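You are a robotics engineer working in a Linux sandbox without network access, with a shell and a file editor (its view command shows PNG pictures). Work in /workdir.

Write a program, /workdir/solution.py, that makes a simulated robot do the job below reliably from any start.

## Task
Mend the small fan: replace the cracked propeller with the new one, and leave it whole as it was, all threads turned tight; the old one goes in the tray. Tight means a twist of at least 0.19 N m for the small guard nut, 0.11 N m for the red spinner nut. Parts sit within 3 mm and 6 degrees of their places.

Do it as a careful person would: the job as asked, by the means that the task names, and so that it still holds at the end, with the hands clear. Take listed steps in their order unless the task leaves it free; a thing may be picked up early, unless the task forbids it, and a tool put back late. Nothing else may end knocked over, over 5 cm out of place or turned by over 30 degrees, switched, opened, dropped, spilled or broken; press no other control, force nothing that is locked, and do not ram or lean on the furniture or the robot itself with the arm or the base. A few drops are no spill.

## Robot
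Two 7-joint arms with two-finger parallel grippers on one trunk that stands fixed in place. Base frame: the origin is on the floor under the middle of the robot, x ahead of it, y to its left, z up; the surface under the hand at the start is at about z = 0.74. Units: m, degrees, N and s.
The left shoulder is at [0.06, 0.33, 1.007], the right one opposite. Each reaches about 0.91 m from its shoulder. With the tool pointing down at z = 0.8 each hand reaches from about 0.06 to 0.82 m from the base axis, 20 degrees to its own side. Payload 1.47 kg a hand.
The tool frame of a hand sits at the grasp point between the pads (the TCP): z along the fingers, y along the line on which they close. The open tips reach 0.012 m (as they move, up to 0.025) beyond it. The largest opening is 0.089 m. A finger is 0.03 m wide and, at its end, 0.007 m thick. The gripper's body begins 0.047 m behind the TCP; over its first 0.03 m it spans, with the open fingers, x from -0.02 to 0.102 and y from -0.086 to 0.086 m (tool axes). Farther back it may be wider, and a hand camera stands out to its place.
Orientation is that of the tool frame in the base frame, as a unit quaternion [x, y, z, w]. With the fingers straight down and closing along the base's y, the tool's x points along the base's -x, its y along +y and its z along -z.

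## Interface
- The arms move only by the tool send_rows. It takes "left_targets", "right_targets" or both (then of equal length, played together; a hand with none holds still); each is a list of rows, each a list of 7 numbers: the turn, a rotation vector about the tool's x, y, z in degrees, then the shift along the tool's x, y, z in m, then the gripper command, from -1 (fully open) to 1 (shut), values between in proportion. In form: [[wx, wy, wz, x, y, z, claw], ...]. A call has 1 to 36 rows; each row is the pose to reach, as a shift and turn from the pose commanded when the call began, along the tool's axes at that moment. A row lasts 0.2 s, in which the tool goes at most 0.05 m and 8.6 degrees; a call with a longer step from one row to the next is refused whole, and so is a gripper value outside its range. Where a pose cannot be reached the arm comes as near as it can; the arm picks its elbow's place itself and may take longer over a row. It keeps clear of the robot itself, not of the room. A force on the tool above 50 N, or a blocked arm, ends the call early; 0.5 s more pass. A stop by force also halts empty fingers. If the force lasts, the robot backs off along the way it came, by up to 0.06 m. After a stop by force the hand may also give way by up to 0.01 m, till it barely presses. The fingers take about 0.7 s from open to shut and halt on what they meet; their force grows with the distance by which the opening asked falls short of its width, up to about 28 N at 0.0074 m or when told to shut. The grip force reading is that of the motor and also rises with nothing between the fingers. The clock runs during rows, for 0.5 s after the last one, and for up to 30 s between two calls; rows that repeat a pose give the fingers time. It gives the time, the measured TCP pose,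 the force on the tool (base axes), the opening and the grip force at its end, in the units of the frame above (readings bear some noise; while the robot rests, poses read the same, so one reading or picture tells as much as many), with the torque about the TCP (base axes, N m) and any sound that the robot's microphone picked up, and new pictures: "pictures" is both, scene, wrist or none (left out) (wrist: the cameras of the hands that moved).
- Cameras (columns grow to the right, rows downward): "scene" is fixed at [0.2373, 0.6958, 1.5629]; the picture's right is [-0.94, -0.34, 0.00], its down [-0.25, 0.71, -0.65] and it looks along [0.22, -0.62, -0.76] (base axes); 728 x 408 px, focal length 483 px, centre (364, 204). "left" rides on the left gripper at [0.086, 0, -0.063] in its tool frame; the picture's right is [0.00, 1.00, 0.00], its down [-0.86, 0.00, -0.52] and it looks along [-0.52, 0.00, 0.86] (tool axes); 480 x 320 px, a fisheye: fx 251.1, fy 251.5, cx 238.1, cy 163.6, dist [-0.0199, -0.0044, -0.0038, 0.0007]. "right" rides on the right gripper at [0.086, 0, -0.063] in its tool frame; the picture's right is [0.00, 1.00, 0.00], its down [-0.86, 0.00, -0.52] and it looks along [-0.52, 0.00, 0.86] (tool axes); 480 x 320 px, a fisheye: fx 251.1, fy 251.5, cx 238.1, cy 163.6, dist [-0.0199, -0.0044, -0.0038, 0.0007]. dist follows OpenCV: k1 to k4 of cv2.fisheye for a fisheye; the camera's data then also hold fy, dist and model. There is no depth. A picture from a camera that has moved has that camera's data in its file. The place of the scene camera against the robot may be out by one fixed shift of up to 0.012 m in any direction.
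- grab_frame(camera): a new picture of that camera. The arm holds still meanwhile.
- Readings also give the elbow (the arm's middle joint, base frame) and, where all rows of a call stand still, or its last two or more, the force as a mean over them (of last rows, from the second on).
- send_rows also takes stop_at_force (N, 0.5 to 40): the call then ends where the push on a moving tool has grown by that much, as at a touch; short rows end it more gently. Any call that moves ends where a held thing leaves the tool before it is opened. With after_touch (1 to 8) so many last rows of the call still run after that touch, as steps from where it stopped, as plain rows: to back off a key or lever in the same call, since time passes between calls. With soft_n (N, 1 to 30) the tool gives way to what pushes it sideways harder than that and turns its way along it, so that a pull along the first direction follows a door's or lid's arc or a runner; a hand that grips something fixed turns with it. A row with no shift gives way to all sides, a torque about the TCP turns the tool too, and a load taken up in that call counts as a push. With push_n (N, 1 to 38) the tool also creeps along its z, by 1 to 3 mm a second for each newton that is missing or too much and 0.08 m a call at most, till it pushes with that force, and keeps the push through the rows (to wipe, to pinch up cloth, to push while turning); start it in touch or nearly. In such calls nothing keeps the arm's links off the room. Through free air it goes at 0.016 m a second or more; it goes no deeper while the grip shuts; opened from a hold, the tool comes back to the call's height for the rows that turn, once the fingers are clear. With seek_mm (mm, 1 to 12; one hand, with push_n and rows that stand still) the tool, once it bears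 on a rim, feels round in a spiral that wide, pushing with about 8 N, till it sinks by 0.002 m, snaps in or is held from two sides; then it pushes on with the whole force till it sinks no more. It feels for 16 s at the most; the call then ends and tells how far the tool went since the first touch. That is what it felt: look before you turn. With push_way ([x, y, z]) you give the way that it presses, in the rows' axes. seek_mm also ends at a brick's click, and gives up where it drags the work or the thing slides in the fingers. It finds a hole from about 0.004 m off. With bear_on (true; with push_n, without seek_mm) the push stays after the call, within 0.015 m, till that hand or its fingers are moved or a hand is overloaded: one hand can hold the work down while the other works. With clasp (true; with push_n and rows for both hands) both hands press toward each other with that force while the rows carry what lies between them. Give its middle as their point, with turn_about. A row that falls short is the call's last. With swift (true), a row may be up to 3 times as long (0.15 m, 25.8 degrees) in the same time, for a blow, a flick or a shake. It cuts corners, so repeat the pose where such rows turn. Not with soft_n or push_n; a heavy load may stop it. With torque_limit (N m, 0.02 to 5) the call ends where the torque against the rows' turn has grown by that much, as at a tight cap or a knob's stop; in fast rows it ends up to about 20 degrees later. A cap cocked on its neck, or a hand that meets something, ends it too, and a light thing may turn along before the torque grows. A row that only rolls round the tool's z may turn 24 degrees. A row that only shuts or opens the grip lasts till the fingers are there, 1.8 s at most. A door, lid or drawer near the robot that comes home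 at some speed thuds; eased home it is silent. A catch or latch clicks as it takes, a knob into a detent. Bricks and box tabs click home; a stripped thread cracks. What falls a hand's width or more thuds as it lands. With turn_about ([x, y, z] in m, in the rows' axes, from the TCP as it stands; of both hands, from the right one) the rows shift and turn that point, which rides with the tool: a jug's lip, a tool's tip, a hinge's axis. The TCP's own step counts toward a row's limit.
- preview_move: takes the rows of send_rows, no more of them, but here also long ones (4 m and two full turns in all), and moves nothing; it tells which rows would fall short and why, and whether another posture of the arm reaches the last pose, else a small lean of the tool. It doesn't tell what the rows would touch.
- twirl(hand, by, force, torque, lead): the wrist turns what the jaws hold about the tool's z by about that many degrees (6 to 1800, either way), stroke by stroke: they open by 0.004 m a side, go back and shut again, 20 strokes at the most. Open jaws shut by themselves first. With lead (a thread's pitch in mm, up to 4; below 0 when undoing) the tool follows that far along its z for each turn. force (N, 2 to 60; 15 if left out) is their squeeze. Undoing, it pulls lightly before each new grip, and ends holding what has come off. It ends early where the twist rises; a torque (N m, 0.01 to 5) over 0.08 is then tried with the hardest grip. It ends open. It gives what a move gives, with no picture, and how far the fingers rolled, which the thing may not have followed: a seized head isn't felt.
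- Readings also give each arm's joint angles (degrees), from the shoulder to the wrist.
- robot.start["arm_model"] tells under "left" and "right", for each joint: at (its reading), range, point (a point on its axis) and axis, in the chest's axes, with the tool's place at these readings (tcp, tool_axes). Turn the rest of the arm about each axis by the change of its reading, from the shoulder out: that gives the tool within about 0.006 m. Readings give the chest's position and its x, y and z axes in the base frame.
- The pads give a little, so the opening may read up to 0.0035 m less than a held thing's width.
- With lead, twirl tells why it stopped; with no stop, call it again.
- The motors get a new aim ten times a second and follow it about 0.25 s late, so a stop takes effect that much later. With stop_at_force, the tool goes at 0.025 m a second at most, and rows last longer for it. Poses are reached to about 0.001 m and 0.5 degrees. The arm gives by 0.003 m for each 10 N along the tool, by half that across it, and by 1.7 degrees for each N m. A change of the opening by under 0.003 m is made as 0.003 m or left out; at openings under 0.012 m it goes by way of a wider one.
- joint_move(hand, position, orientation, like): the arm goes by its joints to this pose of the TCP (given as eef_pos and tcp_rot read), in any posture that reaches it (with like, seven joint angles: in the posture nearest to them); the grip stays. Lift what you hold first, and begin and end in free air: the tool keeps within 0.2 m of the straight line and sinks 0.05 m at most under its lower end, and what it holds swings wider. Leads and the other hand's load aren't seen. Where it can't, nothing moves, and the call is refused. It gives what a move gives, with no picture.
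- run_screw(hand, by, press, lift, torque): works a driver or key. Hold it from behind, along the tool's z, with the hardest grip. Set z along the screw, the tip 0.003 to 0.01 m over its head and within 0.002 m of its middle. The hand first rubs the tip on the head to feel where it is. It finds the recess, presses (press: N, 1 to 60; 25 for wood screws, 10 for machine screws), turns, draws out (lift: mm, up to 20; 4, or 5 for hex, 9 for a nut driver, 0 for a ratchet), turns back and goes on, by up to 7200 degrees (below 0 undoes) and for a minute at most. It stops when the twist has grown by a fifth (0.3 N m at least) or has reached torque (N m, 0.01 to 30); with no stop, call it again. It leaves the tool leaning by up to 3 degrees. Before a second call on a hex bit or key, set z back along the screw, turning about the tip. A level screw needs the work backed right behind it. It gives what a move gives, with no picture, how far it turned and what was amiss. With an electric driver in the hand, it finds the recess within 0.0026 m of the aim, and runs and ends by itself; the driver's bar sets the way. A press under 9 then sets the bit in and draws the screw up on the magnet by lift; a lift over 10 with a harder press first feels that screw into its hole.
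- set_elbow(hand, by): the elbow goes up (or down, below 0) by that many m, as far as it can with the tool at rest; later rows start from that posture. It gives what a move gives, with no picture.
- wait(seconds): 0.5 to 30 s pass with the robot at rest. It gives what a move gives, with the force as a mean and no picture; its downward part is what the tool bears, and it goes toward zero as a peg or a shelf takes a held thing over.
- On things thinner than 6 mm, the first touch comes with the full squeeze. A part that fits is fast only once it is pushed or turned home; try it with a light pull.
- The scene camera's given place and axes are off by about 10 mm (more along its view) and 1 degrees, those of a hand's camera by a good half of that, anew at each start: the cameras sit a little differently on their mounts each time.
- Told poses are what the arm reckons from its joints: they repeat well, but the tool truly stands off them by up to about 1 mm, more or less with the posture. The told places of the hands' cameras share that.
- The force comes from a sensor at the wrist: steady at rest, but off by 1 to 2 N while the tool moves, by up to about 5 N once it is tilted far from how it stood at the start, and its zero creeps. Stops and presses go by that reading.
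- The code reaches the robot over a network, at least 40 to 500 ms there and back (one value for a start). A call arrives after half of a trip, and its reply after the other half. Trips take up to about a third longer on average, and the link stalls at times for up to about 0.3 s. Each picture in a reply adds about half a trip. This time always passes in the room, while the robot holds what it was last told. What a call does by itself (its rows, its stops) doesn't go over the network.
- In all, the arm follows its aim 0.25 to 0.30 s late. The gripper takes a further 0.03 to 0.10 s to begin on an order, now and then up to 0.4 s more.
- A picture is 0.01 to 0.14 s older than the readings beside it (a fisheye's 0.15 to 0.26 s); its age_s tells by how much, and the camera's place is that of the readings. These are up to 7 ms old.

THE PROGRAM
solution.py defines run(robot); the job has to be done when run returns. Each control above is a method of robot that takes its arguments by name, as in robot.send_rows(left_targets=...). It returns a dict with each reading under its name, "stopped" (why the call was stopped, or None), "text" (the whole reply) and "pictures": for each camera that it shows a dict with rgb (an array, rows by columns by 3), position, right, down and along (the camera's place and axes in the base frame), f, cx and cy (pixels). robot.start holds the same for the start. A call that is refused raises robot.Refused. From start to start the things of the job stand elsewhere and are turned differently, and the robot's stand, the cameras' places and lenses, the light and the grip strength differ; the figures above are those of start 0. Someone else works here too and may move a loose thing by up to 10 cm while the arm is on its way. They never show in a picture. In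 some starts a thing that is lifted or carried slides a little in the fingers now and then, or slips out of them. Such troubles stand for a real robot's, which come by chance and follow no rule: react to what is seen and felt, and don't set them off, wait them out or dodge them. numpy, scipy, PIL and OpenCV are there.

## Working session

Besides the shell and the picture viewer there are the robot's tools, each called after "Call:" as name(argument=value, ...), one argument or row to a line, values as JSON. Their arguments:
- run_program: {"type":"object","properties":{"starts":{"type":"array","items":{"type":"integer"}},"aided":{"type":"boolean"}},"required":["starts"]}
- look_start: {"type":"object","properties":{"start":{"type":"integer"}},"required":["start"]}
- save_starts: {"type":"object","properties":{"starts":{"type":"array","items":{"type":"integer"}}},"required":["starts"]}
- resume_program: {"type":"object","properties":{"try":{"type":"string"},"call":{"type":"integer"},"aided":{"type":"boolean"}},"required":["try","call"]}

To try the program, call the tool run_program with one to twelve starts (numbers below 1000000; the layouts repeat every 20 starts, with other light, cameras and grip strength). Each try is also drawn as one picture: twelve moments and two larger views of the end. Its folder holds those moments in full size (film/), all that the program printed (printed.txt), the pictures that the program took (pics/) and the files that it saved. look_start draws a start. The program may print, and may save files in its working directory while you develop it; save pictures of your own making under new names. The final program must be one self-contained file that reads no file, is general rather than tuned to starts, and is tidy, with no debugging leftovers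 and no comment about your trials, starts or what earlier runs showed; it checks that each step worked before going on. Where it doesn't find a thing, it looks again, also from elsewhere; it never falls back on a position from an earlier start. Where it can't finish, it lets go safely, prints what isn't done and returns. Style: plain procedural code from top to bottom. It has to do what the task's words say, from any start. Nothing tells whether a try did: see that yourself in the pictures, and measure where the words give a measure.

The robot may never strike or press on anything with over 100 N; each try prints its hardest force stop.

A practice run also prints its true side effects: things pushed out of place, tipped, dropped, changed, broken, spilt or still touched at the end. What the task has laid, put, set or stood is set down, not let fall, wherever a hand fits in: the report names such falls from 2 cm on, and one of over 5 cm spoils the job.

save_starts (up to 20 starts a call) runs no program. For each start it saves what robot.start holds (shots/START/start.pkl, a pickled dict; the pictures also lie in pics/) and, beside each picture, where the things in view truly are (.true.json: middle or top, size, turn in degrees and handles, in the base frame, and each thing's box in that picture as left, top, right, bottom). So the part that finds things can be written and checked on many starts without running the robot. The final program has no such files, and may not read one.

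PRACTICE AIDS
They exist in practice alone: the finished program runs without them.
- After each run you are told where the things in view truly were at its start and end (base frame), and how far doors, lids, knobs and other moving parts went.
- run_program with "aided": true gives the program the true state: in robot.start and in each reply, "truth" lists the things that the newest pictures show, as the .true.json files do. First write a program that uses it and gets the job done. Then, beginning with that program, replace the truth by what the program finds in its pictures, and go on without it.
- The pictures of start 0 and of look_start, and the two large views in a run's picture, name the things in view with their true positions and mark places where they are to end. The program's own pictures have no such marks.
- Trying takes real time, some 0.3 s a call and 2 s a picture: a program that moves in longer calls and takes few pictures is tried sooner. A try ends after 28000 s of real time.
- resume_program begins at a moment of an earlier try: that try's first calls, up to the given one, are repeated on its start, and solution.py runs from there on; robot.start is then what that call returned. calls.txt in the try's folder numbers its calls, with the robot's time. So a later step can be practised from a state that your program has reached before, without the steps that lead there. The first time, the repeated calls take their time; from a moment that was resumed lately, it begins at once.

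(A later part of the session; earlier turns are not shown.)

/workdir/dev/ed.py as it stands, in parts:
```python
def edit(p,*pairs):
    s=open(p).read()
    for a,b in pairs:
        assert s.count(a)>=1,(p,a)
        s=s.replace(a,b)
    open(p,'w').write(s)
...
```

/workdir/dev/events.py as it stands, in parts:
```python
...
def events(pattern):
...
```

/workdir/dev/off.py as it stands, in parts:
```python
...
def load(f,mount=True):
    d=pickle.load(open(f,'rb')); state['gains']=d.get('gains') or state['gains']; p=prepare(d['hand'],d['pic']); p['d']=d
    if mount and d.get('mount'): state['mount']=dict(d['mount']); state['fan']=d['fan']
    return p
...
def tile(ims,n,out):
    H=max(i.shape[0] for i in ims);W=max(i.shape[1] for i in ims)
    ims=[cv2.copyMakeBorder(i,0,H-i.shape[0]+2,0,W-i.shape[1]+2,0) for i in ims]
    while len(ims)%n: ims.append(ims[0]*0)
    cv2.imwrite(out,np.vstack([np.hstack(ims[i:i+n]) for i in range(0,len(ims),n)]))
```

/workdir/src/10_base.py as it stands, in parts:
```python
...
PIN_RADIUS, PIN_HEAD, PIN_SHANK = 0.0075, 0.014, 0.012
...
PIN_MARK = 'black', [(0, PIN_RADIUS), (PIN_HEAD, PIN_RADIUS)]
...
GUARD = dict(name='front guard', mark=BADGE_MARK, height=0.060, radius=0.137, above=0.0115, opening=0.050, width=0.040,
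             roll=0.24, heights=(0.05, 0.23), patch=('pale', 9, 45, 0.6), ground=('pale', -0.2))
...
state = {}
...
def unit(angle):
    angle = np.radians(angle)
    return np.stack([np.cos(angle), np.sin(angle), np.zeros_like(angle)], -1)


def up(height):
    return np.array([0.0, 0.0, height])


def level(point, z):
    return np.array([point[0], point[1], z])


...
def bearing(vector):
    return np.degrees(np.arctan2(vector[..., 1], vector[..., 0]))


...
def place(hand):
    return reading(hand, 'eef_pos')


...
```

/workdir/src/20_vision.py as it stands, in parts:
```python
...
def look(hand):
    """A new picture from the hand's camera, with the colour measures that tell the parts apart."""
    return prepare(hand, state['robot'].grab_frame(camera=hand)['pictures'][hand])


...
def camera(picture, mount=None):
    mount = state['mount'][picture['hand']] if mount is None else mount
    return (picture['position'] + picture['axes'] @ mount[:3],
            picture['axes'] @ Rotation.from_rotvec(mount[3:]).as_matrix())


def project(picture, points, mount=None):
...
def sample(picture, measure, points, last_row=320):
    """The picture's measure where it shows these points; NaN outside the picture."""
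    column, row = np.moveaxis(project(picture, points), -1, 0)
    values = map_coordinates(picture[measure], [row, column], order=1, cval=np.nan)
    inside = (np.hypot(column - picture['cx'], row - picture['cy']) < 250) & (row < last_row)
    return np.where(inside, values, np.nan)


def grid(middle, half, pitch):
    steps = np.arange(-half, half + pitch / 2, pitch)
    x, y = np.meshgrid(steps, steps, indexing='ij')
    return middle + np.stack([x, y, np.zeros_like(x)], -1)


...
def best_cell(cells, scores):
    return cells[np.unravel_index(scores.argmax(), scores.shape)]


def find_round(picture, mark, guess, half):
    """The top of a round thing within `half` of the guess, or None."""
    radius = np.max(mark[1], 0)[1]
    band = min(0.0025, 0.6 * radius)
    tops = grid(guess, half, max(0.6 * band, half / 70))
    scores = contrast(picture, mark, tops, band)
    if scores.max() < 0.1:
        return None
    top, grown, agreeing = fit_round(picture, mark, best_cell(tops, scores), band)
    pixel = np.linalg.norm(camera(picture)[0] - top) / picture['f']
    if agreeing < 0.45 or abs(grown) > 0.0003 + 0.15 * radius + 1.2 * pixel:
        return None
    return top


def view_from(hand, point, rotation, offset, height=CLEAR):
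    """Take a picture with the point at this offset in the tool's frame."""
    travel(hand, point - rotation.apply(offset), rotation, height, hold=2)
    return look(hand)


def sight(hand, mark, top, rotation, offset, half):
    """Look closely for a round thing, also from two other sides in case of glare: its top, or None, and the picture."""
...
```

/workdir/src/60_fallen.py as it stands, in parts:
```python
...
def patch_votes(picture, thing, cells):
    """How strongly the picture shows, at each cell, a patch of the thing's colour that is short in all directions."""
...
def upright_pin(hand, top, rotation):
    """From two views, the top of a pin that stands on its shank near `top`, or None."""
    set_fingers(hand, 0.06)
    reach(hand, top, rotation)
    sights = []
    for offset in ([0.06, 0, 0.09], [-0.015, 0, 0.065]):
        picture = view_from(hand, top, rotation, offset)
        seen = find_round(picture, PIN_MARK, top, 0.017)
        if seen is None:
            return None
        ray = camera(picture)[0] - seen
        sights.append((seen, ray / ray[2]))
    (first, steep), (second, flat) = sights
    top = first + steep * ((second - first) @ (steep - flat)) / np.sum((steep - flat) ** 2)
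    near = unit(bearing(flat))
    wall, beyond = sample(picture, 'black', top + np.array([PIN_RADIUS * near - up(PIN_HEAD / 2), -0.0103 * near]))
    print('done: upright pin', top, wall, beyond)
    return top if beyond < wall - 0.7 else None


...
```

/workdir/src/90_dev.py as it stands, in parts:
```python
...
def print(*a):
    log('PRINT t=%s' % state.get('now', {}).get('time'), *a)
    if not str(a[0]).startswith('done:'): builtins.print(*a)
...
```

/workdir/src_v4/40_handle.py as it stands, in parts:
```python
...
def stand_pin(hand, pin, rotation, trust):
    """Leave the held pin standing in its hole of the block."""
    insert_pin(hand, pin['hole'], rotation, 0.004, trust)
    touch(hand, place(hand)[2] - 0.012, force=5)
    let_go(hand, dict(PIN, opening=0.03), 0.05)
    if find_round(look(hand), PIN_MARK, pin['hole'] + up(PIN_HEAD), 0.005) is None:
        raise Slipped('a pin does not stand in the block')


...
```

```bash
cd /workdir; cat dev/t7.py; cat dev/off.py; cat src/90_dev.py; cat dev/x8.py; cat dev/x7.py; ls runs | tail -30
```

```text
import sys; sys.path.insert(0,'/workdir/dev')
from off import *
res={}
def fit(p,mark,guess,half):
    radius=np.max(mark[1],0)[1]; band=min(.0025,.6*radius); tops=grid(guess,half,.6*band); s=contrast(p,mark,tops,band)
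    t,g,a=fit_round(p,mark,best_cell(tops,s),band); return t,g,a,s.max()
for f in sorted(glob.glob('/workdir/runs/0[23][35-9]*/p*.pkl')):
    d=pickle.load(open(f,'rb')); w=d['where']; h=d['hand']
    if not d['truth'] or len(d['fan'])<2: continue
    tcp=np.array(d['r'][h+'_eef_pos']); fan=d['fan'][h]; T=lambda n:[np.array(t['centre']) for t in d['truth'] if n in t['name'] and t['tilt']<3]
    if 'grip_pin' in w or w.endswith('stand_pin/look'):
        q=Rotation.from_quat(d['r'][h+'_tcp_rot']); tgt=tcp+q.apply([.035 if 'grip_pin' in w else 0,0,.08]); C=T('guard pin')
        if not C: continue
        c=min(C,key=lambda c:apart(c,tgt))
        if apart(c,tgt)>.02 or min(abs(c[2]-.757),abs(c[2]-.876))>.002: continue
        top=level(c,fan[2]+(.1485 if c[2]>.8 else .030)); k='lug' if c[2]>.8 else 'block' if 'grip_pin' in w else 'check'; m=PIN_MARK
    elif 'fit_spinner' in w and 'sight' in w and T('spinner'): top=level(T('spinner')[0],fan[2]+.018); k='spinner'; m=SPINNER_MARK
    elif 'sight' in w and 'fit_new' in w and T('new prop'): top=level(T('new prop')[0],fan[2]+.034); k='new'; m=BORE_MARK
    elif 'check_tray/sight' in w and T('cracked'): top=level(T('cracked')[0],fan[2]+.038); k='old'; m=BORE_MARK
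    elif 'sight' in w and 'fit_guard' in w and T('front guard'):
        c=T('front guard')[0]
        if abs(c[2]-.77)>.002: continue
        top=level(c,fan[2]+.06); k='badge'; m=BADGE_MARK
    elif 'insert_pin' in w:
        C=list(d['holes'])+[fan+PIN_CIRCLE*unit(a)+up(TAB_TOP) for a in d['lugs']]; top=min(C,key=lambda c:apart(c,tcp)); k='hole_lug' if top[2]>.8 else 'hole_block'; m=HOLE_MARK
    else: continue
    p=load(f); t,g,a,s=fit(p,m,top,.008 if m in(PIN_MARK,HOLE_MARK) else .018)
    res.setdefault(k,[]).append((a,apart(t,top)*1000,s,f[14:-4]))
for k,v in res.items():
    A=np.array([x[:3] for x in v]); print(k,len(v),'agree',np.percentile(A[:,0],[0,2,10,50]).round(2),'err',np.percentile(A[:,1],[50,90,98,100]).round(1))
    print('   ',[(round(float(x[0]),2),round(float(x[1]),1)) for x in sorted(v)[:9]], 'worst',[(round(float(x[0]),2),round(float(x[1]),1)) for x in sorted(v,key=lambda x:-x[1])[:3]])
import sys,pickle,glob,os,numpy as np,cv2
ns={}
exec(''.join(open(f).read() for f in sorted(glob.glob('/workdir/src/[1-8]*.py'))),ns)
globals().update({k:v for k,v in ns.items() if not k.startswith('__')})
state.update(mount={'left':np.zeros(6),'right':np.zeros(6)},table=.74,fan={},gains={'left':np.ones(3),'right':np.ones(3)})
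def load(f,mount=True):
    d=pickle.load(open(f,'rb')); state['gains']=d.get('gains') or state['gains']; p=prepare(d['hand'],d['pic']); p['d']=d
    if mount and d.get('mount'): state['mount']=dict(d['mount']); state['fan']=d['fan']
    return p
def ortho(p,c,half,res):
    uv=project(p,grid(np.array(c,float),half,res)[::-1,::-1]).astype(np.float32)
    return cv2.remap(p['rgb'],uv[...,0],uv[...,1],cv2.INTER_CUBIC)[...,::-1].copy()
def tile(ims,n,out):
    H=max(i.shape[0] for i in ims);W=max(i.shape[1] for i in ims)
    ims=[cv2.copyMakeBorder(i,0,H-i.shape[0]+2,0,W-i.shape[1]+2,0) for i in ims]
    while len(ims)%n: ims.append(ims[0]*0)
    cv2.imwrite(out,np.vstack([np.hstack(ims[i:i+n]) for i in range(0,len(ims),n)]))


# ======================= dev wrapper =======================
import pickle, sys, builtins, traceback, time as _time
_real_run = globals().get('experiment', None) or run
_LOG = open('log.txt', 'w')
def log(*a):
    _LOG.write(' '.join(str(np.round(x, 4).tolist()) if isinstance(x, (np.ndarray, float, np.floating)) else str(x) for x in a) + '\n'); _LOG.flush()
def print(*a):
    log('PRINT t=%s' % state.get('now', {}).get('time'), *a)
    if not str(a[0]).startswith('done:'): builtins.print(*a)
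def _stack():
    out = []; f = sys._getframe(2)
    while f and f.f_code.co_name not in ('run', 'experiment'):
        if f.f_code.co_name not in ('send', 'follow', 'call', '<listcomp>', 'attempt', '<genexpr>'): out.append(f.f_code.co_name)
        f = f.f_back
    return '/'.join(out[::-1])
class _Proxy:
    def __init__(s, r): s.r = r; s.start = r.start; s.Refused = r.Refused; s.n = 0; s.k = 0
    def __getattr__(s, name):
        def call(**k):
            s.k += 1
            where = _stack()
            slip = name == 'send_rows' and 'inject' in globals() and inject(k, where)
            r = getattr(s.r, name)(**k)
            if slip:
                s.r.wait(seconds=2); r = dict(r); r['text'] += '\nINJECTED: the held thing left the tool'
            if name == 'grab_frame':
                cam = k['camera']; s.n += 1
                pic = dict(r['pictures'][cam])
                pickle.dump(dict(pic=pic, hand=cam, truth=r.get('truth'), where=where, mount=state.get('mount'), gains=state.get('gains'), fan=state.get('fan'), lost=state.get('lost'), holes=state.get('holes'), lugs=state.get('lugs'), tray=state.get('tray'), table=state['table'],
                                 r={a: b for a, b in state.get('now', {}).items() if a not in ('pictures', 'truth', 'arm_model')}), open('p%03d.pkl' % s.n, 'wb'))
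                state['truth'] = r.get('truth')
                log('#%d pic p%03d %s %s' % (s.k, s.n, cam, where))
                return r
            h = k.get('hand') or ('left' if 'left_targets' in k else 'right' if 'right_targets' in k else state.get('last_hand', 'left'))
            state['last_hand'] = h
            extra = [l.replace("the force on the tool changed by as much as was asked; the commanded pose now lies on the row's line, as far along as the tool got", 'TOUCH')[:170] for l in r['text'].split('\n') if not l.startswith(('time', 'left_', 'right_', 'chest', 'left joints', 'right joints', 'stops so far'))]
            q = Rotation.from_quat(r[h + '_tcp_rot']); z = q.apply([0, 0, 1])
            log('#%d t%.1f %s %s %s' % (s.k, r['time'], h[0].upper(), where, '' if name == 'send_rows' else name), 'p', np.array(r[h + '_eef_pos']), 'fac %.1f tilt %.1f' % (wrap(facing_of(q)), np.degrees(np.arccos(min(1, -z[2])))), 'F', r[h + '_wrist_force'], 'Tz', r[h + '_torque'][2], 'w', r[h + '_opening'], 'J %d %d %d %d' % tuple(np.array(r[h + '_joint angles'])[[0, 1, 2, 6]]), extra or '')
            return r
        return call
def run(robot):
    try:
        _real_run(_Proxy(robot))
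    except Exception as e:
        log(traceback.format_exc()); builtins.print('CRASH', repr(e)[:200])


def restore(robot, f):
    import pickle
    d = pickle.load(open('/workdir/runs/' + f, 'rb'))
    state.clear()
    state.update(robot=robot, now=robot.start, hand=LEFT, table=d['table'], fan=d['fan'], at={}, failed=[], holes=d['holes'], lugs=d['lugs'], tray=d['tray'],
                 opening={LEFT: .05, RIGHT: .05}, mount=d['mount'], gains=d.get('gains') or {LEFT: np.ones(3), RIGHT: np.ones(3)}, lost=d['lost'])
    state['pins'] = [plan_pin(angle, hole) for angle, hole in zip(state['lugs'], state['holes'])]
    state['spot'] = state['fan'][LEFT] + [-.07, .5, 0]
def snap(name):
    r = state['robot'].r.grab_frame(camera='scene')
    cv2.imwrite(name + '.png', r['pictures']['scene']['rgb'][..., ::-1])
    log('TRUTH', name, [(t['centre'], t['tilt']) for t in r.get('truth') or [] if 'front guard' in t['name']])


# ---- practice harness: drops things during their carries
STEPS = dict(park_pin=42, take_guard_off=32, take_spinner_off=22, take_old_propeller_off=30, fit_new_propeller=26, fit_spinner=24, fit_guard=26, fit_pin=34)
CHANCE = dict(park_pin=.7, take_guard_off=.5, take_spinner_off=.4, take_old_propeller_off=.6, fit_new_propeller=.6, fit_spinner=.6, fit_guard=.6, fit_pin=.4)
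RANGE = {}
_inj = dict(left=None, rng=None, cool=False)
def inject(k, where):
    parts = [p for p in where.split('/') if p not in ('park_pins', 'fit_pins', 'discard_old_propeller')]
    if parts[0] not in STEPS:
        if parts[0].startswith('recover'): _inj['cool'] = True
        return False
    key = [a for a in k if a.endswith('_targets')][0]; hand = key[:-8]; rows = k[key]
    if _inj['rng'] is None: _inj['rng'] = np.random.default_rng(int(state['fan'][RIGHT][0] * 1e8))
    held = rows[0][6] > .99 and 0.005 < reading(hand, 'opening') and 'set_fingers' not in parts
    if not held or 'stop_at_force' in k or 'withstands' in parts or 'feel_into' in parts or 'press' in parts:
        if 'set_fingers' in parts: _inj['left'] = None
        return False
    if _inj['left'] is None:
        redo = _inj['cool'] and parts[0].startswith('fit'); _inj['cool'] = False
        _inj['left'] = int(_inj['rng'].integers(*RANGE[parts[0]]) if parts[0] in RANGE else _inj['rng'].integers(4, STEPS[parts[0]] if _inj['rng'].random() < .3 else 18)) if _inj['rng'].random() < CHANCE[parts[0]] and not redo else 10 ** 6
    if _inj['left'] >= len(rows):
        _inj['left'] -= len(rows); return False
    n = _inj['left']; _inj['left'] = 10 ** 6
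    rows = [list(r) for r in (rows + rows[-1:] * 3)[:n + 3]][:36]
    rows[n][6] = 1 - 2 * (float(reading(hand, 'opening')) + 0.012) / FULL_OPENING
    k[key] = rows
    if not parts[0].startswith('fit'): _inj['cool'] = False
    return True
_search = search
def search(thing, *a, **k):
    log('LOST', thing['name'], state['lost'] - state['fan'][RIGHT])
    seen = []
    def look_(hand, _look=look):
        p = _look(hand); seen.extend(state['truth'] or []); return p
    old = look; globals()['look'] = look_
    try: p = _search(thing, *a, **k)
    except Trouble as e: p = None
    finally: globals()['look'] = old
    name = {'pin': 'guard pin'}.get(thing['name'], thing['name'])
    T = [t for t in seen if name in t['name'] and (thing is not PIN or t['tilt'] > 20 or (abs(t['centre'][2] - .757) > .002 and abs(t['centre'][2] - .876) > .002))]
    if not T and p is not None: log('SEARCH no truth', p); return p
    if not T: raise Trouble('not in view')
    t = T[-1]; c = np.array(t['centre']); top = c + up({'front guard': .03, 'pin': 0, 'spinner nut': 0}.get(thing['name'], .017))
    log('SEARCH', thing['name'], 'true', c - level(state['fan'][RIGHT], .74), 'tilt', t['tilt'], 'err', None if p is None else p - top)
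    if p is None: raise Trouble('not found')
    return p

def begin(robot):
    state.clear()
    state.update(robot=robot, now=robot.start, hand=RIGHT, table=NOMINAL_TABLE, fan={}, at={}, failed=[],
                 opening={LEFT: FULL_OPENING, RIGHT: FULL_OPENING}, mount={LEFT: np.zeros(6), RIGHT: np.zeros(6)}, gains={LEFT: np.ones(3), RIGHT: np.ones(3)})
    get_bearings()

CHANCE = dict.fromkeys(STEPS, 0); CHANCE.update(take_guard_off=1, fit_guard=1)
RANGE.update(take_guard_off=(8, 13), fit_guard=(18, 28))
def experiment(robot):
    begin(robot); park_pins()
    for i in range(2):
        attempt(take_guard_off, recover_guard)
        _inj['cool'] = False
        attempt(fit_guard, recover_guard, again=True)
    rest(LEFT)
026_start68
026_start69
026_start70
026_start71
027_start67
027_start72
027_start73
027_start74
028_start100
028_start101
028_start102
028_start103
028_start104
028_start105
028_start106
028_start107
028_start108
028_start109
028_start110
028_start111
029_start72
030_start72
031_start67
032_start73
033_start109
033_start112
033_start113
033_start114
033_start115
033_start116
```

```bash
cd /workdir; cat dev/x6.py; cat dev/x9.py; cat dev/build.sh; cat dev/ed.py; cat dev/lg.sh; nproc; df -h /workdir | tail -1
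```

```text
# ---- practice harness: drops things during their carries
STEPS = dict(park_pin=42, take_guard_off=32, take_spinner_off=22, take_old_propeller_off=30, fit_new_propeller=26, fit_spinner=24, fit_guard=26, fit_pin=34)
CHANCE = dict(park_pin=.7, take_guard_off=.5, take_spinner_off=.4, take_old_propeller_off=.6, fit_new_propeller=.6, fit_spinner=.6, fit_guard=.6, fit_pin=.4)
RANGE = {}
_inj = dict(left=None, rng=None, cool=False)
def inject(k, where):
    parts = [p for p in where.split('/') if p not in ('park_pins', 'fit_pins', 'discard_old_propeller')]
    if parts[0] not in STEPS:
        if parts[0].startswith('recover'): _inj['cool'] = True
        return False
    key = [a for a in k if a.endswith('_targets')][0]; hand = key[:-8]; rows = k[key]
    if _inj['rng'] is None: _inj['rng'] = np.random.default_rng(int(state['fan'][RIGHT][0] * 1e8))
    held = rows[0][6] > .99 and 0.005 < reading(hand, 'opening') and 'set_fingers' not in parts
    if not held or 'stop_at_force' in k or 'withstands' in parts or 'feel_into' in parts or 'press' in parts:
        if 'set_fingers' in parts: _inj['left'] = None
        return False
    if _inj['left'] is None:
        redo = _inj['cool'] and parts[0].startswith('fit'); _inj['cool'] = False
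        _inj['left'] = int(_inj['rng'].integers(*RANGE[parts[0]]) if parts[0] in RANGE else _inj['rng'].integers(4, STEPS[parts[0]] if _inj['rng'].random() < .3 else 18)) if _inj['rng'].random() < CHANCE[parts[0]] and not redo else 10 ** 6
    if _inj['left'] >= len(rows):
        _inj['left'] -= len(rows); return False
    n = _inj['left']; _inj['left'] = 10 ** 6
    rows = [list(r) for r in (rows + rows[-1:] * 3)[:n + 3]][:36]
    rows[n][6] = 1 - 2 * (float(reading(hand, 'opening')) + 0.012) / FULL_OPENING
    k[key] = rows
    if not parts[0].startswith('fit'): _inj['cool'] = False
    return True
_search = search
def search(thing, *a, **k):
    log('LOST', thing['name'], state['lost'] - state['fan'][RIGHT])
    seen = []
    def look_(hand, _look=look):
        p = _look(hand); seen.extend(state['truth'] or []); return p
    old = look; globals()['look'] = look_
    try: p = _search(thing, *a, **k)
    except Trouble as e: p = None
    finally: globals()['look'] = old
    name = {'pin': 'guard pin'}.get(thing['name'], thing['name'])
    T = [t for t in seen if name in t['name'] and (thing is not PIN or t['tilt'] > 20 or (abs(t['centre'][2] - .757) > .002 and abs(t['centre'][2] - .876) > .002))]
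    if not T and p is not None: log('SEARCH no truth', p); return p
    if not T: raise Trouble('not in view')
    t = T[-1]; c = np.array(t['centre']); top = c + up({'front guard': .03, 'pin': 0, 'spinner nut': 0}.get(thing['name'], .017))
    log('SEARCH', thing['name'], 'true', c - level(state['fan'][RIGHT], .74), 'tilt', t['tilt'], 'err', None if p is None else p - top)
    if p is None: raise Trouble('not found')
    return p

def begin(robot):
    state.clear()
    state.update(robot=robot, now=robot.start, hand=RIGHT, table=NOMINAL_TABLE, fan={}, at={}, failed=[],
                 opening={LEFT: FULL_OPENING, RIGHT: FULL_OPENING}, mount={LEFT: np.zeros(6), RIGHT: np.zeros(6)}, gains={LEFT: np.ones(3), RIGHT: np.ones(3)})
    get_bearings()


def restore(robot, f):
    import pickle
    d = pickle.load(open('/workdir/runs/' + f, 'rb'))
    state.clear()
    state.update(robot=robot, now=robot.start, hand=LEFT, table=d['table'], fan=d['fan'], at={}, failed=[], holes=d['holes'], lugs=d['lugs'], tray=d['tray'],
                 opening={LEFT: .05, RIGHT: .05}, mount=d['mount'], gains=d.get('gains') or {LEFT: np.ones(3), RIGHT: np.ones(3)}, lost=d['lost'])
    state['pins'] = [plan_pin(angle, hole) for angle, hole in zip(state['lugs'], state['holes'])]
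    state['spot'] = state['fan'][LEFT] + [-.07, .5, 0]
def snap(name):
    r = state['robot'].r.grab_frame(camera='scene')
    cv2.imwrite(name + '.png', r['pictures']['scene']['rgb'][..., ::-1])
    log('TRUTH', name, [(t['centre'], t['tilt']) for t in r.get('truth') or [] if 'front guard' in t['name']])
_lay=lay
def lay(hand,*a,**k):
    snap('lay_'+hand); _lay(hand,*a,**k); snap('laid_'+hand)
def experiment(robot):
    x = round(robot.start['left_eef_pos'][0], 2)
    restore(robot, {.52: '027_start72/p033.pkl', .62: '027_start67/p033.pkl', .55: '027_start73/p064.pkl'}[x])
    attempt(recover_guard)
    attempt(fit_guard, recover_guard, again=True)
#!/bin/bash
# build.sh final | dev [experiment]
cd /workdir
if [ "$1" = final ]; then cat src/[1-8]*.py > solution.py
else cat src/[1-8]*.py ${2:+dev/$2.py} src/90_dev.py > solution.py; fi
python -m py_compile solution.py && wc -l solution.py

def edit(p,*pairs):
    s=open(p).read()
    for a,b in pairs:
        assert s.count(a)>=1,(p,a)
        s=s.replace(a,b)
    open(p,'w').write(s)
def between(p,a,b,new):
    s=open(p).read(); i=s.index(a); j=s.index(b,i) if b else len(s)
    open(p,'w').write(s[:i]+new+s[j:])
#!/bin/bash
# lg.sh RUN from to [width]: compact log
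awk -v a=$2 -v b=$3 '/^#/{n=substr($1,2)+0} n>=a&&n<=b' /workdir/runs/$1/log.txt | sed -e 's/travel\/move/tm/; s/\/shift//; s/\/<genexpr>//; s/stopped in row \([0-9]*\) ([a-z]* hand): /r\1 /; s/, / /g; s/0\.\([0-9][0-9][0-9]\)/.\1/g; s/  / /g; s/ J [-0-9]* [-0-9]* [-0-9]* [-0-9]*//; s/ t[0-9.]* / /; s/set_fingers/sf/' | cut -c1-${4:-200}
2
/dev/vda        252G  5.3G   76G   7% /
```

```bash
cd /workdir; sed -i "s/    elif 'insert_pin' in w:/    elif 'insert_pin' in w and d.get('holes') is not None and d.get('lugs') is not None:/" dev/t7.py; time python dev/t7.py
```

```text
lug 141 agree [0.56 0.58 0.73 0.9 ] err [0.9 1.5 2.  2.5]
    [(0.56, 0.5), (0.56, 1.1), (0.58, 0.2), (0.58, 0.7), (0.6, 2.5), (0.62, 1.7), (0.67, 1.1), (0.67, 1.3), (0.69, 0.3)] worst [(0.6, 2.5), (0.98, 2.3), (0.94, 2.1)]
check 138 agree [0.25 0.76 0.83 0.96] err [1.  1.9 2.4 4.2]
    [(0.25, 4.1), (0.44, 4.2), (0.73, 0.4), (0.77, 0.4), (0.77, 1.4), (0.79, 0.8), (0.79, 1.7), (0.81, 0.5), (0.81, 0.6)] worst [(0.44, 4.2), (0.25, 4.1), (1.0, 2.5)]
block 86 agree [0.6  0.64 0.73 0.88] err [1.  1.7 2.  2.2]
    [(0.6, 1.2), (0.62, 1.6), (0.65, 0.3), (0.65, 0.4), (0.69, 1.1), (0.69, 1.8), (0.71, 0.4), (0.71, 1.7), (0.71, 1.8)] worst [(0.79, 2.2), (0.83, 2.1), (0.81, 1.9)]
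hole_block 118 agree [0.77 0.94 1.   1.  ] err [0.4 0.9 1.8 3.8]
    [(0.77, 0.5), (0.81, 0.4), (0.94, 0.1), (0.94, 0.4), (0.94, 0.4), (0.94, 0.8), (1.0, 0.0), (1.0, 0.0), (1.0, 0.0)] worst [(1.0, 3.8), (1.0, 1.9), (1.0, 1.8)]
hole_lug 70 agree [0.94 0.99 1.   1.  ] err [0.9 1.6 2.1 2.4]
    [(0.94, 0.3), (0.98, 1.0), (1.0, 0.1), (1.0, 0.1), (1.0, 0.2), (1.0, 0.2), (1.0, 0.2), (1.0, 0.2), (1.0, 0.3)] worst [(1.0, 2.4), (1.0, 2.2), (1.0, 2.0)]
badge 56 agree [1. 1. 1. 1.] err [ 9.3 10.4 11.  11.3]
    [(1.0, 7.4), (1.0, 7.8), (1.0, 7.9), (1.0, 8.3), (1.0, 8.4), (1.0, 8.5), (1.0, 8.5), (1.0, 8.6), (1.0, 8.7)] worst [(1.0, 11.3), (1.0, 11.0), (1.0, 10.7)]
old 12 agree [1. 1. 1. 1.] err [10.6 12.  12.1 12.1]
    [(1.0, 9.0), (1.0, 9.0), (1.0, 9.3), (1.0, 9.5), (1.0, 9.7), (1.0, 10.6), (1.0, 10.7), (1.0, 10.8), (1.0, 11.1)] worst [(1.0, 12.1), (1.0, 12.0), (1.0, 11.6)]
new 12 agree [0.73 0.78 0.96 1.  ] err [10.3 11.2 11.4 11.4]
    [(0.73, 9.6), (0.96, 10.3), (0.96, 10.4), (1.0, 8.5), (1.0, 8.9), (1.0, 9.1), (1.0, 9.3), (1.0, 10.6), (1.0, 10.8)] worst [(1.0, 11.4), (1.0, 11.2), (1.0, 10.9)]
spinner 12 agree [0.67 0.68 0.71 0.95] err [1.  1.5 1.5 1.5]
    [(0.67, 1.1), (0.71, 0.8), (0.75, 1.0), (0.83, 0.5), (0.83, 1.0), (0.94, 0.4), (0.96, 1.5), (0.98, 0.3), (0.98, 0.8)] worst [(0.98, 1.5), (0.96, 1.5), (0.98, 1.2)]
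real	0m6.835s
user	0m4.346s
sys	0m1.379s
```

```bash
cd /workdir; cp -r src src_v5; python - <<'E'
import sys; sys.path.insert(0,'dev')
from ed import *
edit('src/20_vision.py',('agreeing < 0.45','agreeing < 0.55'))
edit('src/40_handle.py',("""    if find_round(look(hand), PIN_MARK, pin['hole'] + up(PIN_HEAD), 0.005) is None:
""","""    top = pin['hole'] + up(PIN_HEAD)
    if sight(hand, PIN_MARK, top, rotation, rotation.inv().apply(top - place(hand)), 0.005)[0] is None:
"""))
edit('src/60_fallen.py',("""    for offset in ([0.06, 0, 0.09], [-0.015, 0, 0.065]):
        picture = view_from(hand, top, rotation, offset)
        seen = find_round(picture, PIN_MARK, top, 0.017)
        if seen is None:
            return None
        ray = camera(picture)[0] - seen
        sights.append((seen, ray / ray[2]))
""","""    for offset in ([0.06, 0, 0.09], [-0.015, 0, 0.065], [0.02, 0.055, 0.09], [0.02, -0.055, 0.09]):
        picture = view_from(hand, top, rotation, offset)
        seen = find_round(picture, PIN_MARK, top, 0.017)
        if seen is not None:
            ray = camera(picture)[0] - seen
            sights.append((seen, ray / ray[2]))
        if len(sights) == 2:
            break
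    else:
        return None
"""))
E
cat dev/events.py | head -30; for r in 109 112 113 114 115 116; do echo == $r; grep -n wait runs/033_start$r/calls.txt | cut -c1-60 | head -8; grep -E "^(LOST|SEARCH)" runs/033_start$r/log.txt | head -8 | cut -c1-170; done
```

```text
import sys; sys.path.insert(0,'/workdir/dev')
from off import *
import re
def events(pattern):
    for r in sorted(glob.glob('/workdir/runs/'+pattern)):
        cur=None
        for l in open(r+'/log.txt'):
            if l.startswith('LOST'):
                cur=dict(run=r,name=l[5:l.index('[')].strip(),files=[])
            elif cur and ' pic ' in l and 'search' in l and 'locate_tray' not in l:
                cur['files'].append(r+'/'+l.split()[2]+'.pkl')
            elif cur and l.startswith('SEARCH'):
                m=re.search(r'true (\[.*?\]) tilt (\d+)',l)
                cur['true']=np.array(eval(m.group(1))) if m else None; cur['tilt']=int(m.group(2)) if m else None
                yield cur; cur=None
if __name__=='__main__':
    for e in events(sys.argv[1]): print(e['run'][-11:],e['name'],len(e['files']),e['files'][0][-8:],e['true'],e['tilt'])
== 109
134:134 253.3 s wait
LOST front guard [0.0131, 0.2031, 0.2684]
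SEARCH front guard true [0.055, 0.1242, 0.106] tilt 50 err [0.0001, 0.0219, -0.0122]
LOST front guard [0.0566, 0.1717, 0.1554]
SEARCH front guard true [0.063, 0.1162, 0.107] tilt 53 err [0.0026, 0.0225, -0.0082]
LOST front guard [0.0702, 0.1701, 0.1606]
SEARCH front guard true [0.076, 0.1172, 0.103] tilt 47 err [0.0002, 0.0229, -0.0092]
LOST front guard [0.0809, 0.1683, 0.1598]
SEARCH front guard true [0.091, 0.1212, 0.1] tilt 44 err [0.0019, 0.0231, -0.0062]
== 112
137:137 233.0 s wait
LOST front guard [-0.0278, 0.1437, 0.2671]
SEARCH front guard true [0.0232, 0.1481, 0.1] tilt 44 err [-0.006, 0.0166, -0.0057]
LOST front guard [0.0125, 0.1881, 0.1526]
SEARCH front guard true [0.0242, 0.1471, 0.1] tilt 44 err [-0.0087, 0.02, -0.0057]
LOST front guard [0.0105, 0.1897, 0.1528]
SEARCH front guard true [0.0252, 0.1451, 0.1] tilt 45 err [-0.0087, 0.0206, -0.0057]
LOST front guard [0.0112, 0.1904, 0.1558]
SEARCH front guard true [0.0352, 0.1441, 0.104] tilt 49 err [-0.003, 0.0223, -0.0047]
== 113
140:140 228.1 s wait
247:247 447.8 s wait
395:395 705.9 s wait
484:484 863.6 s wait
628:628 1151.3 s wait
LOST front guard [0.052, 0.1655, 0.2684]
SEARCH front guard true [0.0532, 0.2892, 0.03] tilt 180 err [-0.0042, 0.0113, -0.0435]
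LOST front guard [0.0, 0.0, 0.19]
SEARCH front guard true [0.0022, 0.0082, 0.163] tilt 2 err [-0.0052, -0.0082, 0.0005]
LOST front guard [0.0702, 0.2211, 0.2671]
SEARCH front guard true [0.0282, 0.2532, 0.03] tilt 0 err [0.0, -0.0081, -0.0015]
LOST front guard [0.0322, 0.2854, 0.3035]
SEARCH front guard true [0.0262, 0.3072, 0.03] tilt 0 err [0.0, -0.0098, -0.0015]
== 114
137:137 230.2 s wait
LOST front guard [-0.0378, 0.2558, 0.2689]
SEARCH front guard true [-0.061, 0.2008, 0.101] tilt 33 err [-0.0158, 0.013, -0.0073]
LOST front guard [0.0024, -0.0011, 0.2777]
SEARCH front guard true [-0.061, 0.5128, 0.03] tilt 0 err None
LOST front guard [0.0024, -0.0011, 0.2777]
SEARCH front guard true [-0.061, 0.5128, 0.03] tilt 0 err None
LOST front guard [0.0024, -0.0011, 0.2777]
SEARCH front guard true [-0.061, 0.5128, 0.03] tilt 0 err None
== 115
137:137 277.0 s wait
258:258 568.8 s wait
345:345 758.6 s wait
397:397 876.4 s wait
LOST front guard [-0.0346, 0.172, 0.2682]
SEARCH front guard true [0.0305, 0.2754, 0.035] tilt 168 err [-0.0051, 0.0046, -0.0481]
LOST front guard [0.0, 0.0, 0.19]
SEARCH front guard true [-0.0005, 0.0034, 0.163] tilt 2 err [0.0005, -0.0094, 0.0009]
LOST front guard [-0.0015, 0.0008, 0.2273]
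SEARCH front guard true [-0.0045, 0.0084, 0.16] tilt 0 err [0.006, -0.0076, -0.0011]
LOST front guard [-0.0393, 0.1914, 0.2683]
SEARCH front guard true [-0.0465, 0.2614, 0.037] tilt 4 err [0.0042, -0.007, -0.0031]
== 116
237:237 396.5 s wait
436:436 800.7 s wait
678:678 1292.8 s wait
773:773 1487.7 s wait
LOST pin [-0.1603, -0.251, 0.1043]
SEARCH pin true [-0.1582, -0.2378, 0.024] tilt 90 err [0.0009, 0.0048, -0.0028]
LOST front guard [-0.035, 0.2026, 0.2678]
SEARCH front guard true [-0.0092, 0.1302, 0.124] tilt 33 err [-0.0138, 0.0184, -0.0058]
LOST front guard [-0.0275, 0.1573, 0.1596]
SEARCH front guard true [0.0278, 0.1432, 0.104] tilt 42 err [-0.0073, 0.0201, -0.0058]
LOST front guard [0.0164, 0.1861, 0.1513]
SEARCH front guard true [0.0318, 0.1402, 0.105] tilt 46 err [-0.0064, 0.0219, -0.0068]
```

```bash
cd /workdir; python - <<'E'
import sys; sys.path.insert(0,'dev')
from off import *
from events import events
e=list(events('033_start112'))[0]
print(e['files'])
d=pickle.load(open(e['files'][0],'rb')); print([t for t in d['truth'] if 'guard' in t['name'] and 'pin' not in t['name']]); print(d['fan'], d['lugs'])
ims=[pickle.load(open(f,'rb'))['pic']['rgb'][...,::-1] for f in e['files']]
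tile(ims,3,'v.png')
E
awk '/^SEARCH/{c++} c==1' runs/033_start112/log.txt | sed -e 's/travel\/move/tm/; s/\/shift//; s/, / /g; s/ J [-0-9]* [-0-9]* [-0-9]* [-0-9]*//' | cut -c1-210 | head -16
```

```text
['/workdir/runs/033_start112/p033.pkl', '/workdir/runs/033_start112/p034.pkl', '/workdir/runs/033_start112/p035.pkl', '/workdir/runs/033_start112/p036.pkl', '/workdir/runs/033_start112/p037.pkl', '/workdir/runs/033_start112/p038.pkl']
[{'name': 'small front guard', 'centre': [0.578, 0.128, 0.84], 'size': [0.246, 0.254, 0.06], 'yaw': -71.0, 'tilt': 44, 'foot_top_z': [0.71, 0.971]}, {'name': 'small rear guard', 'centre': [0.565, -0.02, 0.855], 'size': [0.25, 0.254, 0.045], 'yaw': -90.0, 'tilt': 0, 'foot_top_z': [0.832, 0.877]}, {'name': 'small guard nut', 'centre': [0.555, -0.02, 0.842], 'size': [0.048, 0.05, 0.014], 'yaw': -90.0, 'tilt': 0, 'foot_top_z': [0.835, 0.849]}, {'name': 'guard scrap', 'top': [0.601, -0.266, 0.744], 'size': [0.229, 0.219], 'yaw': -62.0}]
{'right': array([ 0.55478624, -0.02012359,  0.73940465]), 'left': array([ 0.55439216, -0.01956657,  0.73930871])} [ -0.5 119.5 239.5]
SEARCH front guard true [0.0232 0.1481 0.1] tilt 44 err [-0.006 0.0166 -0.0057]
PRINT t=267.6 done: grab -0.0031 left -78.1219 [0.1369 -0.651 -0.7466]
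#156 t269.3 L recover_guard/grab_flat/grab/set_fingers  p [0.474 0.2315 1.0491] fac 116.2 tilt 0.2 F [0.1 -0.1 -0.4] Tz 0.0 w 0.066 
#157 t274.0 L recover_guard/grab_flat/grab/reach joint_move p [0.5609 0.1976 1.0495] fac -78.0 tilt 0.1 F [0.2 -0.4 -0.3] Tz 0.01 w 0.066 
#158 t275.9 L recover_guard/grab_flat/grab/move  p [0.5607 0.1976 1.0047] fac -78.5 tilt 41.9 F [0.5 0.6 -0.4] Tz -0.08 w 0.066 
#159 t279.8 L recover_guard/grab_flat/grab  p [0.5607 0.1981 0.925] fac -78.3 tilt 41.8 F [0.7 0.0 -0.1] Tz -0.07 w 0.066 
#160 t285.4 L recover_guard/grab_flat/grab  p [0.5694 0.1542 0.8753] fac -78.3 tilt 41.9 F [0.4 0.0 -0.3] Tz -0.04 w 0.066 ['stopped in row 24 (left hand): TOUCH']
#161 t286.3 L recover_guard/grab_flat/grab  p [0.5695 0.1542 0.8765] fac -78.3 tilt 41.8 F [0.5 -0.2 -0.5] Tz -0.05 w 0.066 
#162 t288.2 L recover_guard/grab_flat/grab/set_fingers  p [0.5704 0.154 0.8784] fac -78.2 tilt 41.9 F [0.3 -0.2 3.1] Tz 0.01 w 0.0396 
#163 t289.3 L recover_guard/grab_flat/grab/lift  p [0.5673 0.168 0.892] fac -78.1 tilt 41.7 F [0.3 0.1 -0.1] Tz -0.04 w 0.0 ['stopped in row 3 (left hand): the held thing left the tool; the commanded pose is no
PRINT t=289.3 the held thing slipped out; trying again
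#164 t292.0 L put_back  p [0.5599 0.2009 0.9295] fac -78.1 tilt 41.7 F [0.2 -0.2 -0.4] Tz -0.02 w 0.0 
LOST front guard [0.0125 0.1881 0.1526]
#165 t293.3 L recover_guard/search/search/work_with/rest/reach/move  p [0.5603 0.2009 1.0486] fac -78.2 tilt 41.6 F [0.5 0.1 -0.5] Tz -0.05 w 0.0 
#166 t295.4 L recover_guard/search/search/work_with/rest/reach joint_move p [0.2994 0.5307 1.0891] fac -24.1 tilt 0.1 F [0.2 -0.1 -0.6] Tz 0.0 w 0.0 
#167 t296.2 R recover_guard/search/search/locate_tray/survey/set_fingers  p [0.3005 -0.5297 1.0892] fac -40.7 tilt 0.2 F [0.3 -0.5 -0.1] Tz 0.02 w 0.0888 
```

View /workdir/v.png

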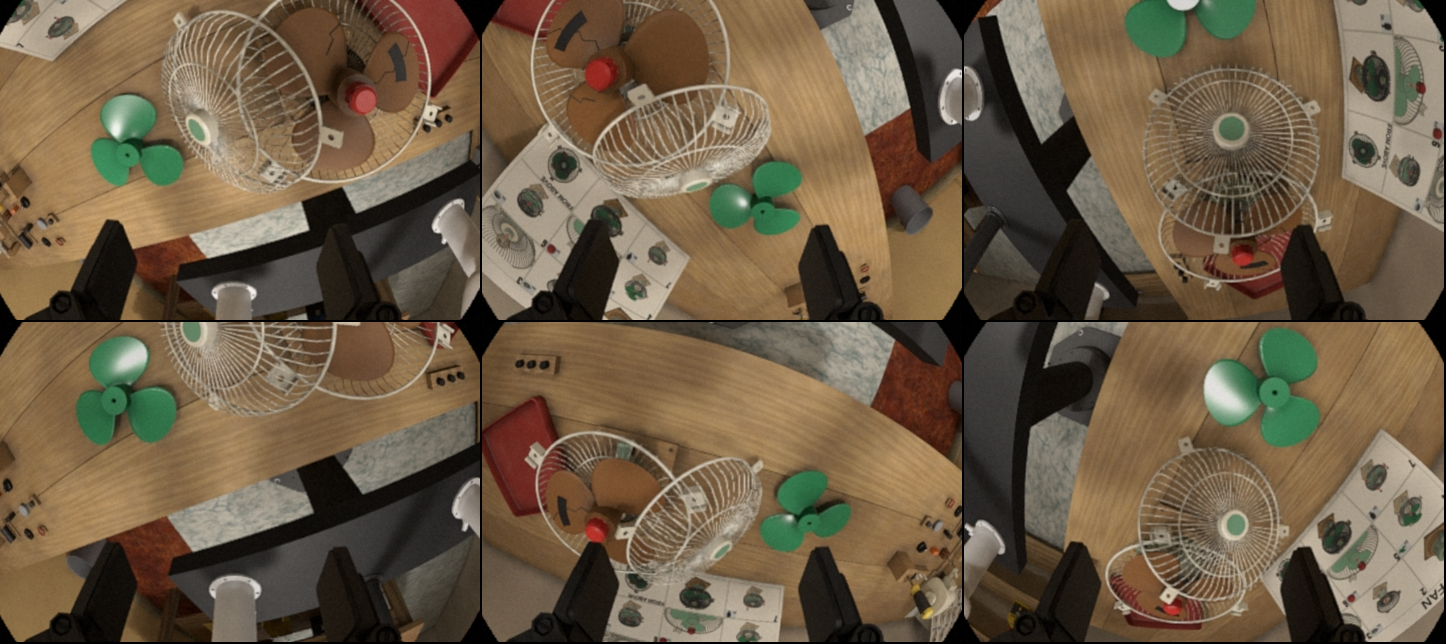

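```bash
cd /workdir; cat > dev/t8.py <<'E'
import sys; sys.path.insert(0,'/workdir/dev')
from off import *
from events import events
import re,time
def guard_axis(pictures, badge):
    leans, facings = np.meshgrid(np.arange(0, 76, 1.5), np.arange(0, 360, 3.0))
    turns = Rotation.from_rotvec(unit(facings.ravel() + 90) * leans.reshape(-1, 1), degrees=True)
    rims = badge + np.einsum('nij,kj->nki', turns.as_matrix(), 0.119 * unit(np.arange(0, 360, 8)) - up(0.0575))
    scores = 0
    for picture in pictures:
        ridges = cv2.morphologyEx(picture['white'], cv2.MORPH_TOPHAT, np.ones((9, 9), np.uint8))
        ridges = cv2.GaussianBlur(cv2.dilate(ridges.clip(0,0.8), np.ones((3, 3))), (0, 0), 1.5)
        scores += np.nansum(sample(dict(picture, ridges=ridges), 'ridges', rims), 1) / rims.shape[1]
    k=scores.argmax()
    return leans.ravel()[k], facings.ravel()[k], scores[k]/len(pictures), np.median(scores)/len(pictures), rims[k]
ims=[]
for e in events('033*'):
    if 'guard' not in e['name'] or e['true'] is None or e['tilt']>90: continue
    P=[load(f) for f in e['files'][:6]]; fan=state['fan']['left']
    c=level(state['fan']['right'],.74)+e['true']
    cells=np.stack([grid(level(c,.74+h),.05,.003) for h in np.arange(.05,.23,.005)])
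    v=np.sort([patch_votes(p,GUARD,cells) for p in P],0); a=v[-3]+.2*v[-5:].sum(0); b=best_cell(cells,a)
    if a.max()<.7: continue
    t0=time.time(); l,f,s,m,rim=guard_axis(P,b)
    slant=np.hypot(.06,.88*.137); old=np.degrees(np.arcsin(min((b[2]-fan[2])/slant,.97))-np.arcsin(.06/slant))
    print(e['run'][-3:],'true',e['tilt'],'fit %.1f dir %.0f'%(l,f),'| old %.0f dir %.0f'%(old,bearing(b-fan)),'score %.2f med %.2f'%(s,m),'t %.1f'%(time.time()-t0))
    if e['tilt']>20 and len(ims)<6 and e['run'][-3:] not in [i[0] for i in ims[-1:]]:
        im=P[0]['rgb'][...,::-1].copy()
        for u in project(P[0],rim): cv2.circle(im,tuple(np.int32(u).tolist()),1,(255,0,255),-1)
        ims.append((e['run'][-3:],im))
tile([i[1] for i in ims],3,'v.png')
E
python dev/t8.py
```

```text
109 true 50 fit 51.0 dir 63 | old 43 dir 69 score 0.35 med 0.19 t 0.2
109 true 53 fit 54.0 dir 57 | old 49 dir 64 score 0.32 med 0.18 t 0.1
109 true 47 fit 48.0 dir 57 | old 43 dir 61 score 0.31 med 0.20 t 0.1
109 true 44 fit 43.5 dir 57 | old 38 dir 57 score 0.34 med 0.21 t 0.1
109 true 42 fit 42.0 dir 51 | old 38 dir 53 score 0.34 med 0.22 t 0.1
109 true 40 fit 40.5 dir 51 | old 38 dir 50 score 0.30 med 0.22 t 0.1
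109 true 19 fit 18.0 dir 246 | old 19 dir 92 score 0.35 med 0.18 t 0.1
109 true 19 fit 19.5 dir 249 | old 16 dir 92 score 0.40 med 0.18 t 0.1
109 true 3 fit 1.5 dir 267 | old 49 dir 83 score 0.45 med 0.27 t 0.1
109 true 2 fit 1.5 dir 207 | old 49 dir -61 score 0.42 med 0.27 t 0.1
109 true 2 fit 1.5 dir 162 | old 49 dir 19 score 0.44 med 0.27 t 0.1
112 true 44 fit 43.5 dir 81 | old 43 dir 84 score 0.32 med 0.21 t 0.1
112 true 44 fit 45.0 dir 84 | old 43 dir 84 score 0.32 med 0.21 t 0.1
112 true 45 fit 45.0 dir 81 | old 43 dir 84 score 0.33 med 0.21 t 0.1
112 true 49 fit 49.5 dir 75 | old 49 dir 79 score 0.33 med 0.20 t 0.1
112 true 50 fit 51.0 dir 78 | old 49 dir 79 score 0.33 med 0.20 t 0.1
112 true 50 fit 51.0 dir 81 | old 49 dir 83 score 0.34 med 0.20 t 0.1
112 true 52 fit 52.5 dir 75 | old 49 dir 79 score 0.34 med 0.20 t 0.1
112 true 57 fit 57.0 dir 66 | old 49 dir 75 score 0.36 med 0.19 t 0.1
112 true 57 fit 57.0 dir 66 | old 49 dir 75 score 0.35 med 0.19 t 0.1
113 true 2 fit 1.5 dir 48 | old 49 dir 145 score 0.34 med 0.24 t 0.1
113 true 0 fit 0.0 dir 0 | old 1 dir 84 score 0.33 med 0.20 t 0.1
113 true 0 fit 1.5 dir 42 | old 1 dir 85 score 0.33 med 0.18 t 0.1
113 true 0 fit 1.5 dir 252 | old 49 dir -144 score 0.32 med 0.23 t 0.1
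113 true 3 fit 1.5 dir 177 | old 49 dir 92 score 0.35 med 0.24 t 0.1
113 true 0 fit 1.5 dir 282 | old 1 dir 88 score 0.20 med 0.15 t 0.1
113 true 0 fit 3.0 dir 234 | old 1 dir 88 score 0.20 med 0.15 t 0.1
113 true 0 fit 3.0 dir 243 | old 1 dir 88 score 0.20 med 0.15 t 0.1
113 true 0 fit 46.5 dir 48 | old 1 dir 88 score 0.20 med 0.15 t 0.1
113 true 0 fit 52.5 dir 48 | old 1 dir 88 score 0.20 med 0.15 t 0.1
114 true 33 fit 33.0 dir 111 | old 38 dir 110 score 0.44 med 0.21 t 0.1
115 true 2 fit 3.0 dir 159 | old 49 dir -116 score 0.35 med 0.25 t 0.1
115 true 0 fit 1.5 dir 138 | old 49 dir 176 score 0.33 med 0.25 t 0.1
115 true 4 fit 4.5 dir 150 | old 3 dir 100 score 0.37 med 0.19 t 0.1
115 true 37 fit 39.0 dir 96 | old 38 dir 105 score 0.29 med 0.17 t 0.2
115 true 38 fit 39.0 dir 93 | old 38 dir 100 score 0.30 med 0.17 t 0.2
115 true 39 fit 40.5 dir 90 | old 38 dir 96 score 0.30 med 0.16 t 0.2
116 true 33 fit 33.0 dir 99 | old 49 dir 98 score 0.36 med 0.21 t 0.1
116 true 46 fit 48.0 dir 78 | old 49 dir 81 score 0.32 med 0.20 t 0.1
116 true 52 fit 54.0 dir 72 | old 44 dir 77 score 0.36 med 0.20 t 0.1
116 true 2 fit 3.0 dir 129 | old 49 dir -59 score 0.39 med 0.27 t 0.1
116 true 40 fit 40.5 dir 60 | old 38 dir 59 score 0.31 med 0.23 t 0.1
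116 true 40 fit 40.5 dir 57 | old 38 dir 58 score 0.30 med 0.23 t 0.1
116 true 40 fit 75.0 dir 96 | old 38 dir 56 score 0.29 med 0.23 t 0.1
116 true 40 fit 75.0 dir 96 | old 38 dir 55 score 0.29 med 0.23 t 0.1
116 true 3 fit 1.5 dir 33 | old 49 dir 175 score 0.41 med 0.27 t 0.1
116 true 43 fit 75.0 dir 9 | old 44 dir 64 score 0.28 med 0.21 t 0.1
116 true 3 fit 1.5 dir 48 | old 49 dir 149 score 0.37 med 0.26 t 0.1
116 true 35 fit 37.5 dir 81 | old 34 dir 81 score 0.33 med 0.17 t 0.1
116 true 35 fit 37.5 dir 72 | old 34 dir 75 score 0.33 med 0.18 t 0.2
116 true 3 fit 3.0 dir 39 | old 49 dir 155 score 0.40 med 0.27 t 0.1
```

```bash
cd /workdir; sed -i "s/if e\['tilt'\]>20 and len(ims)<6 and e\['run'\]\[-3:\] not in \[i\[0\] for i in ims\[-1:\]\]:/if l>70 and len(ims)<6:\n      for P0 in P[:3]:/; s/im=P\[0\]/im=P0/; s/project(P\[0\],rim)/project(P0,rim)/" dev/t8.py; python dev/t8.py >/dev/null
```

```text
(no output)
```

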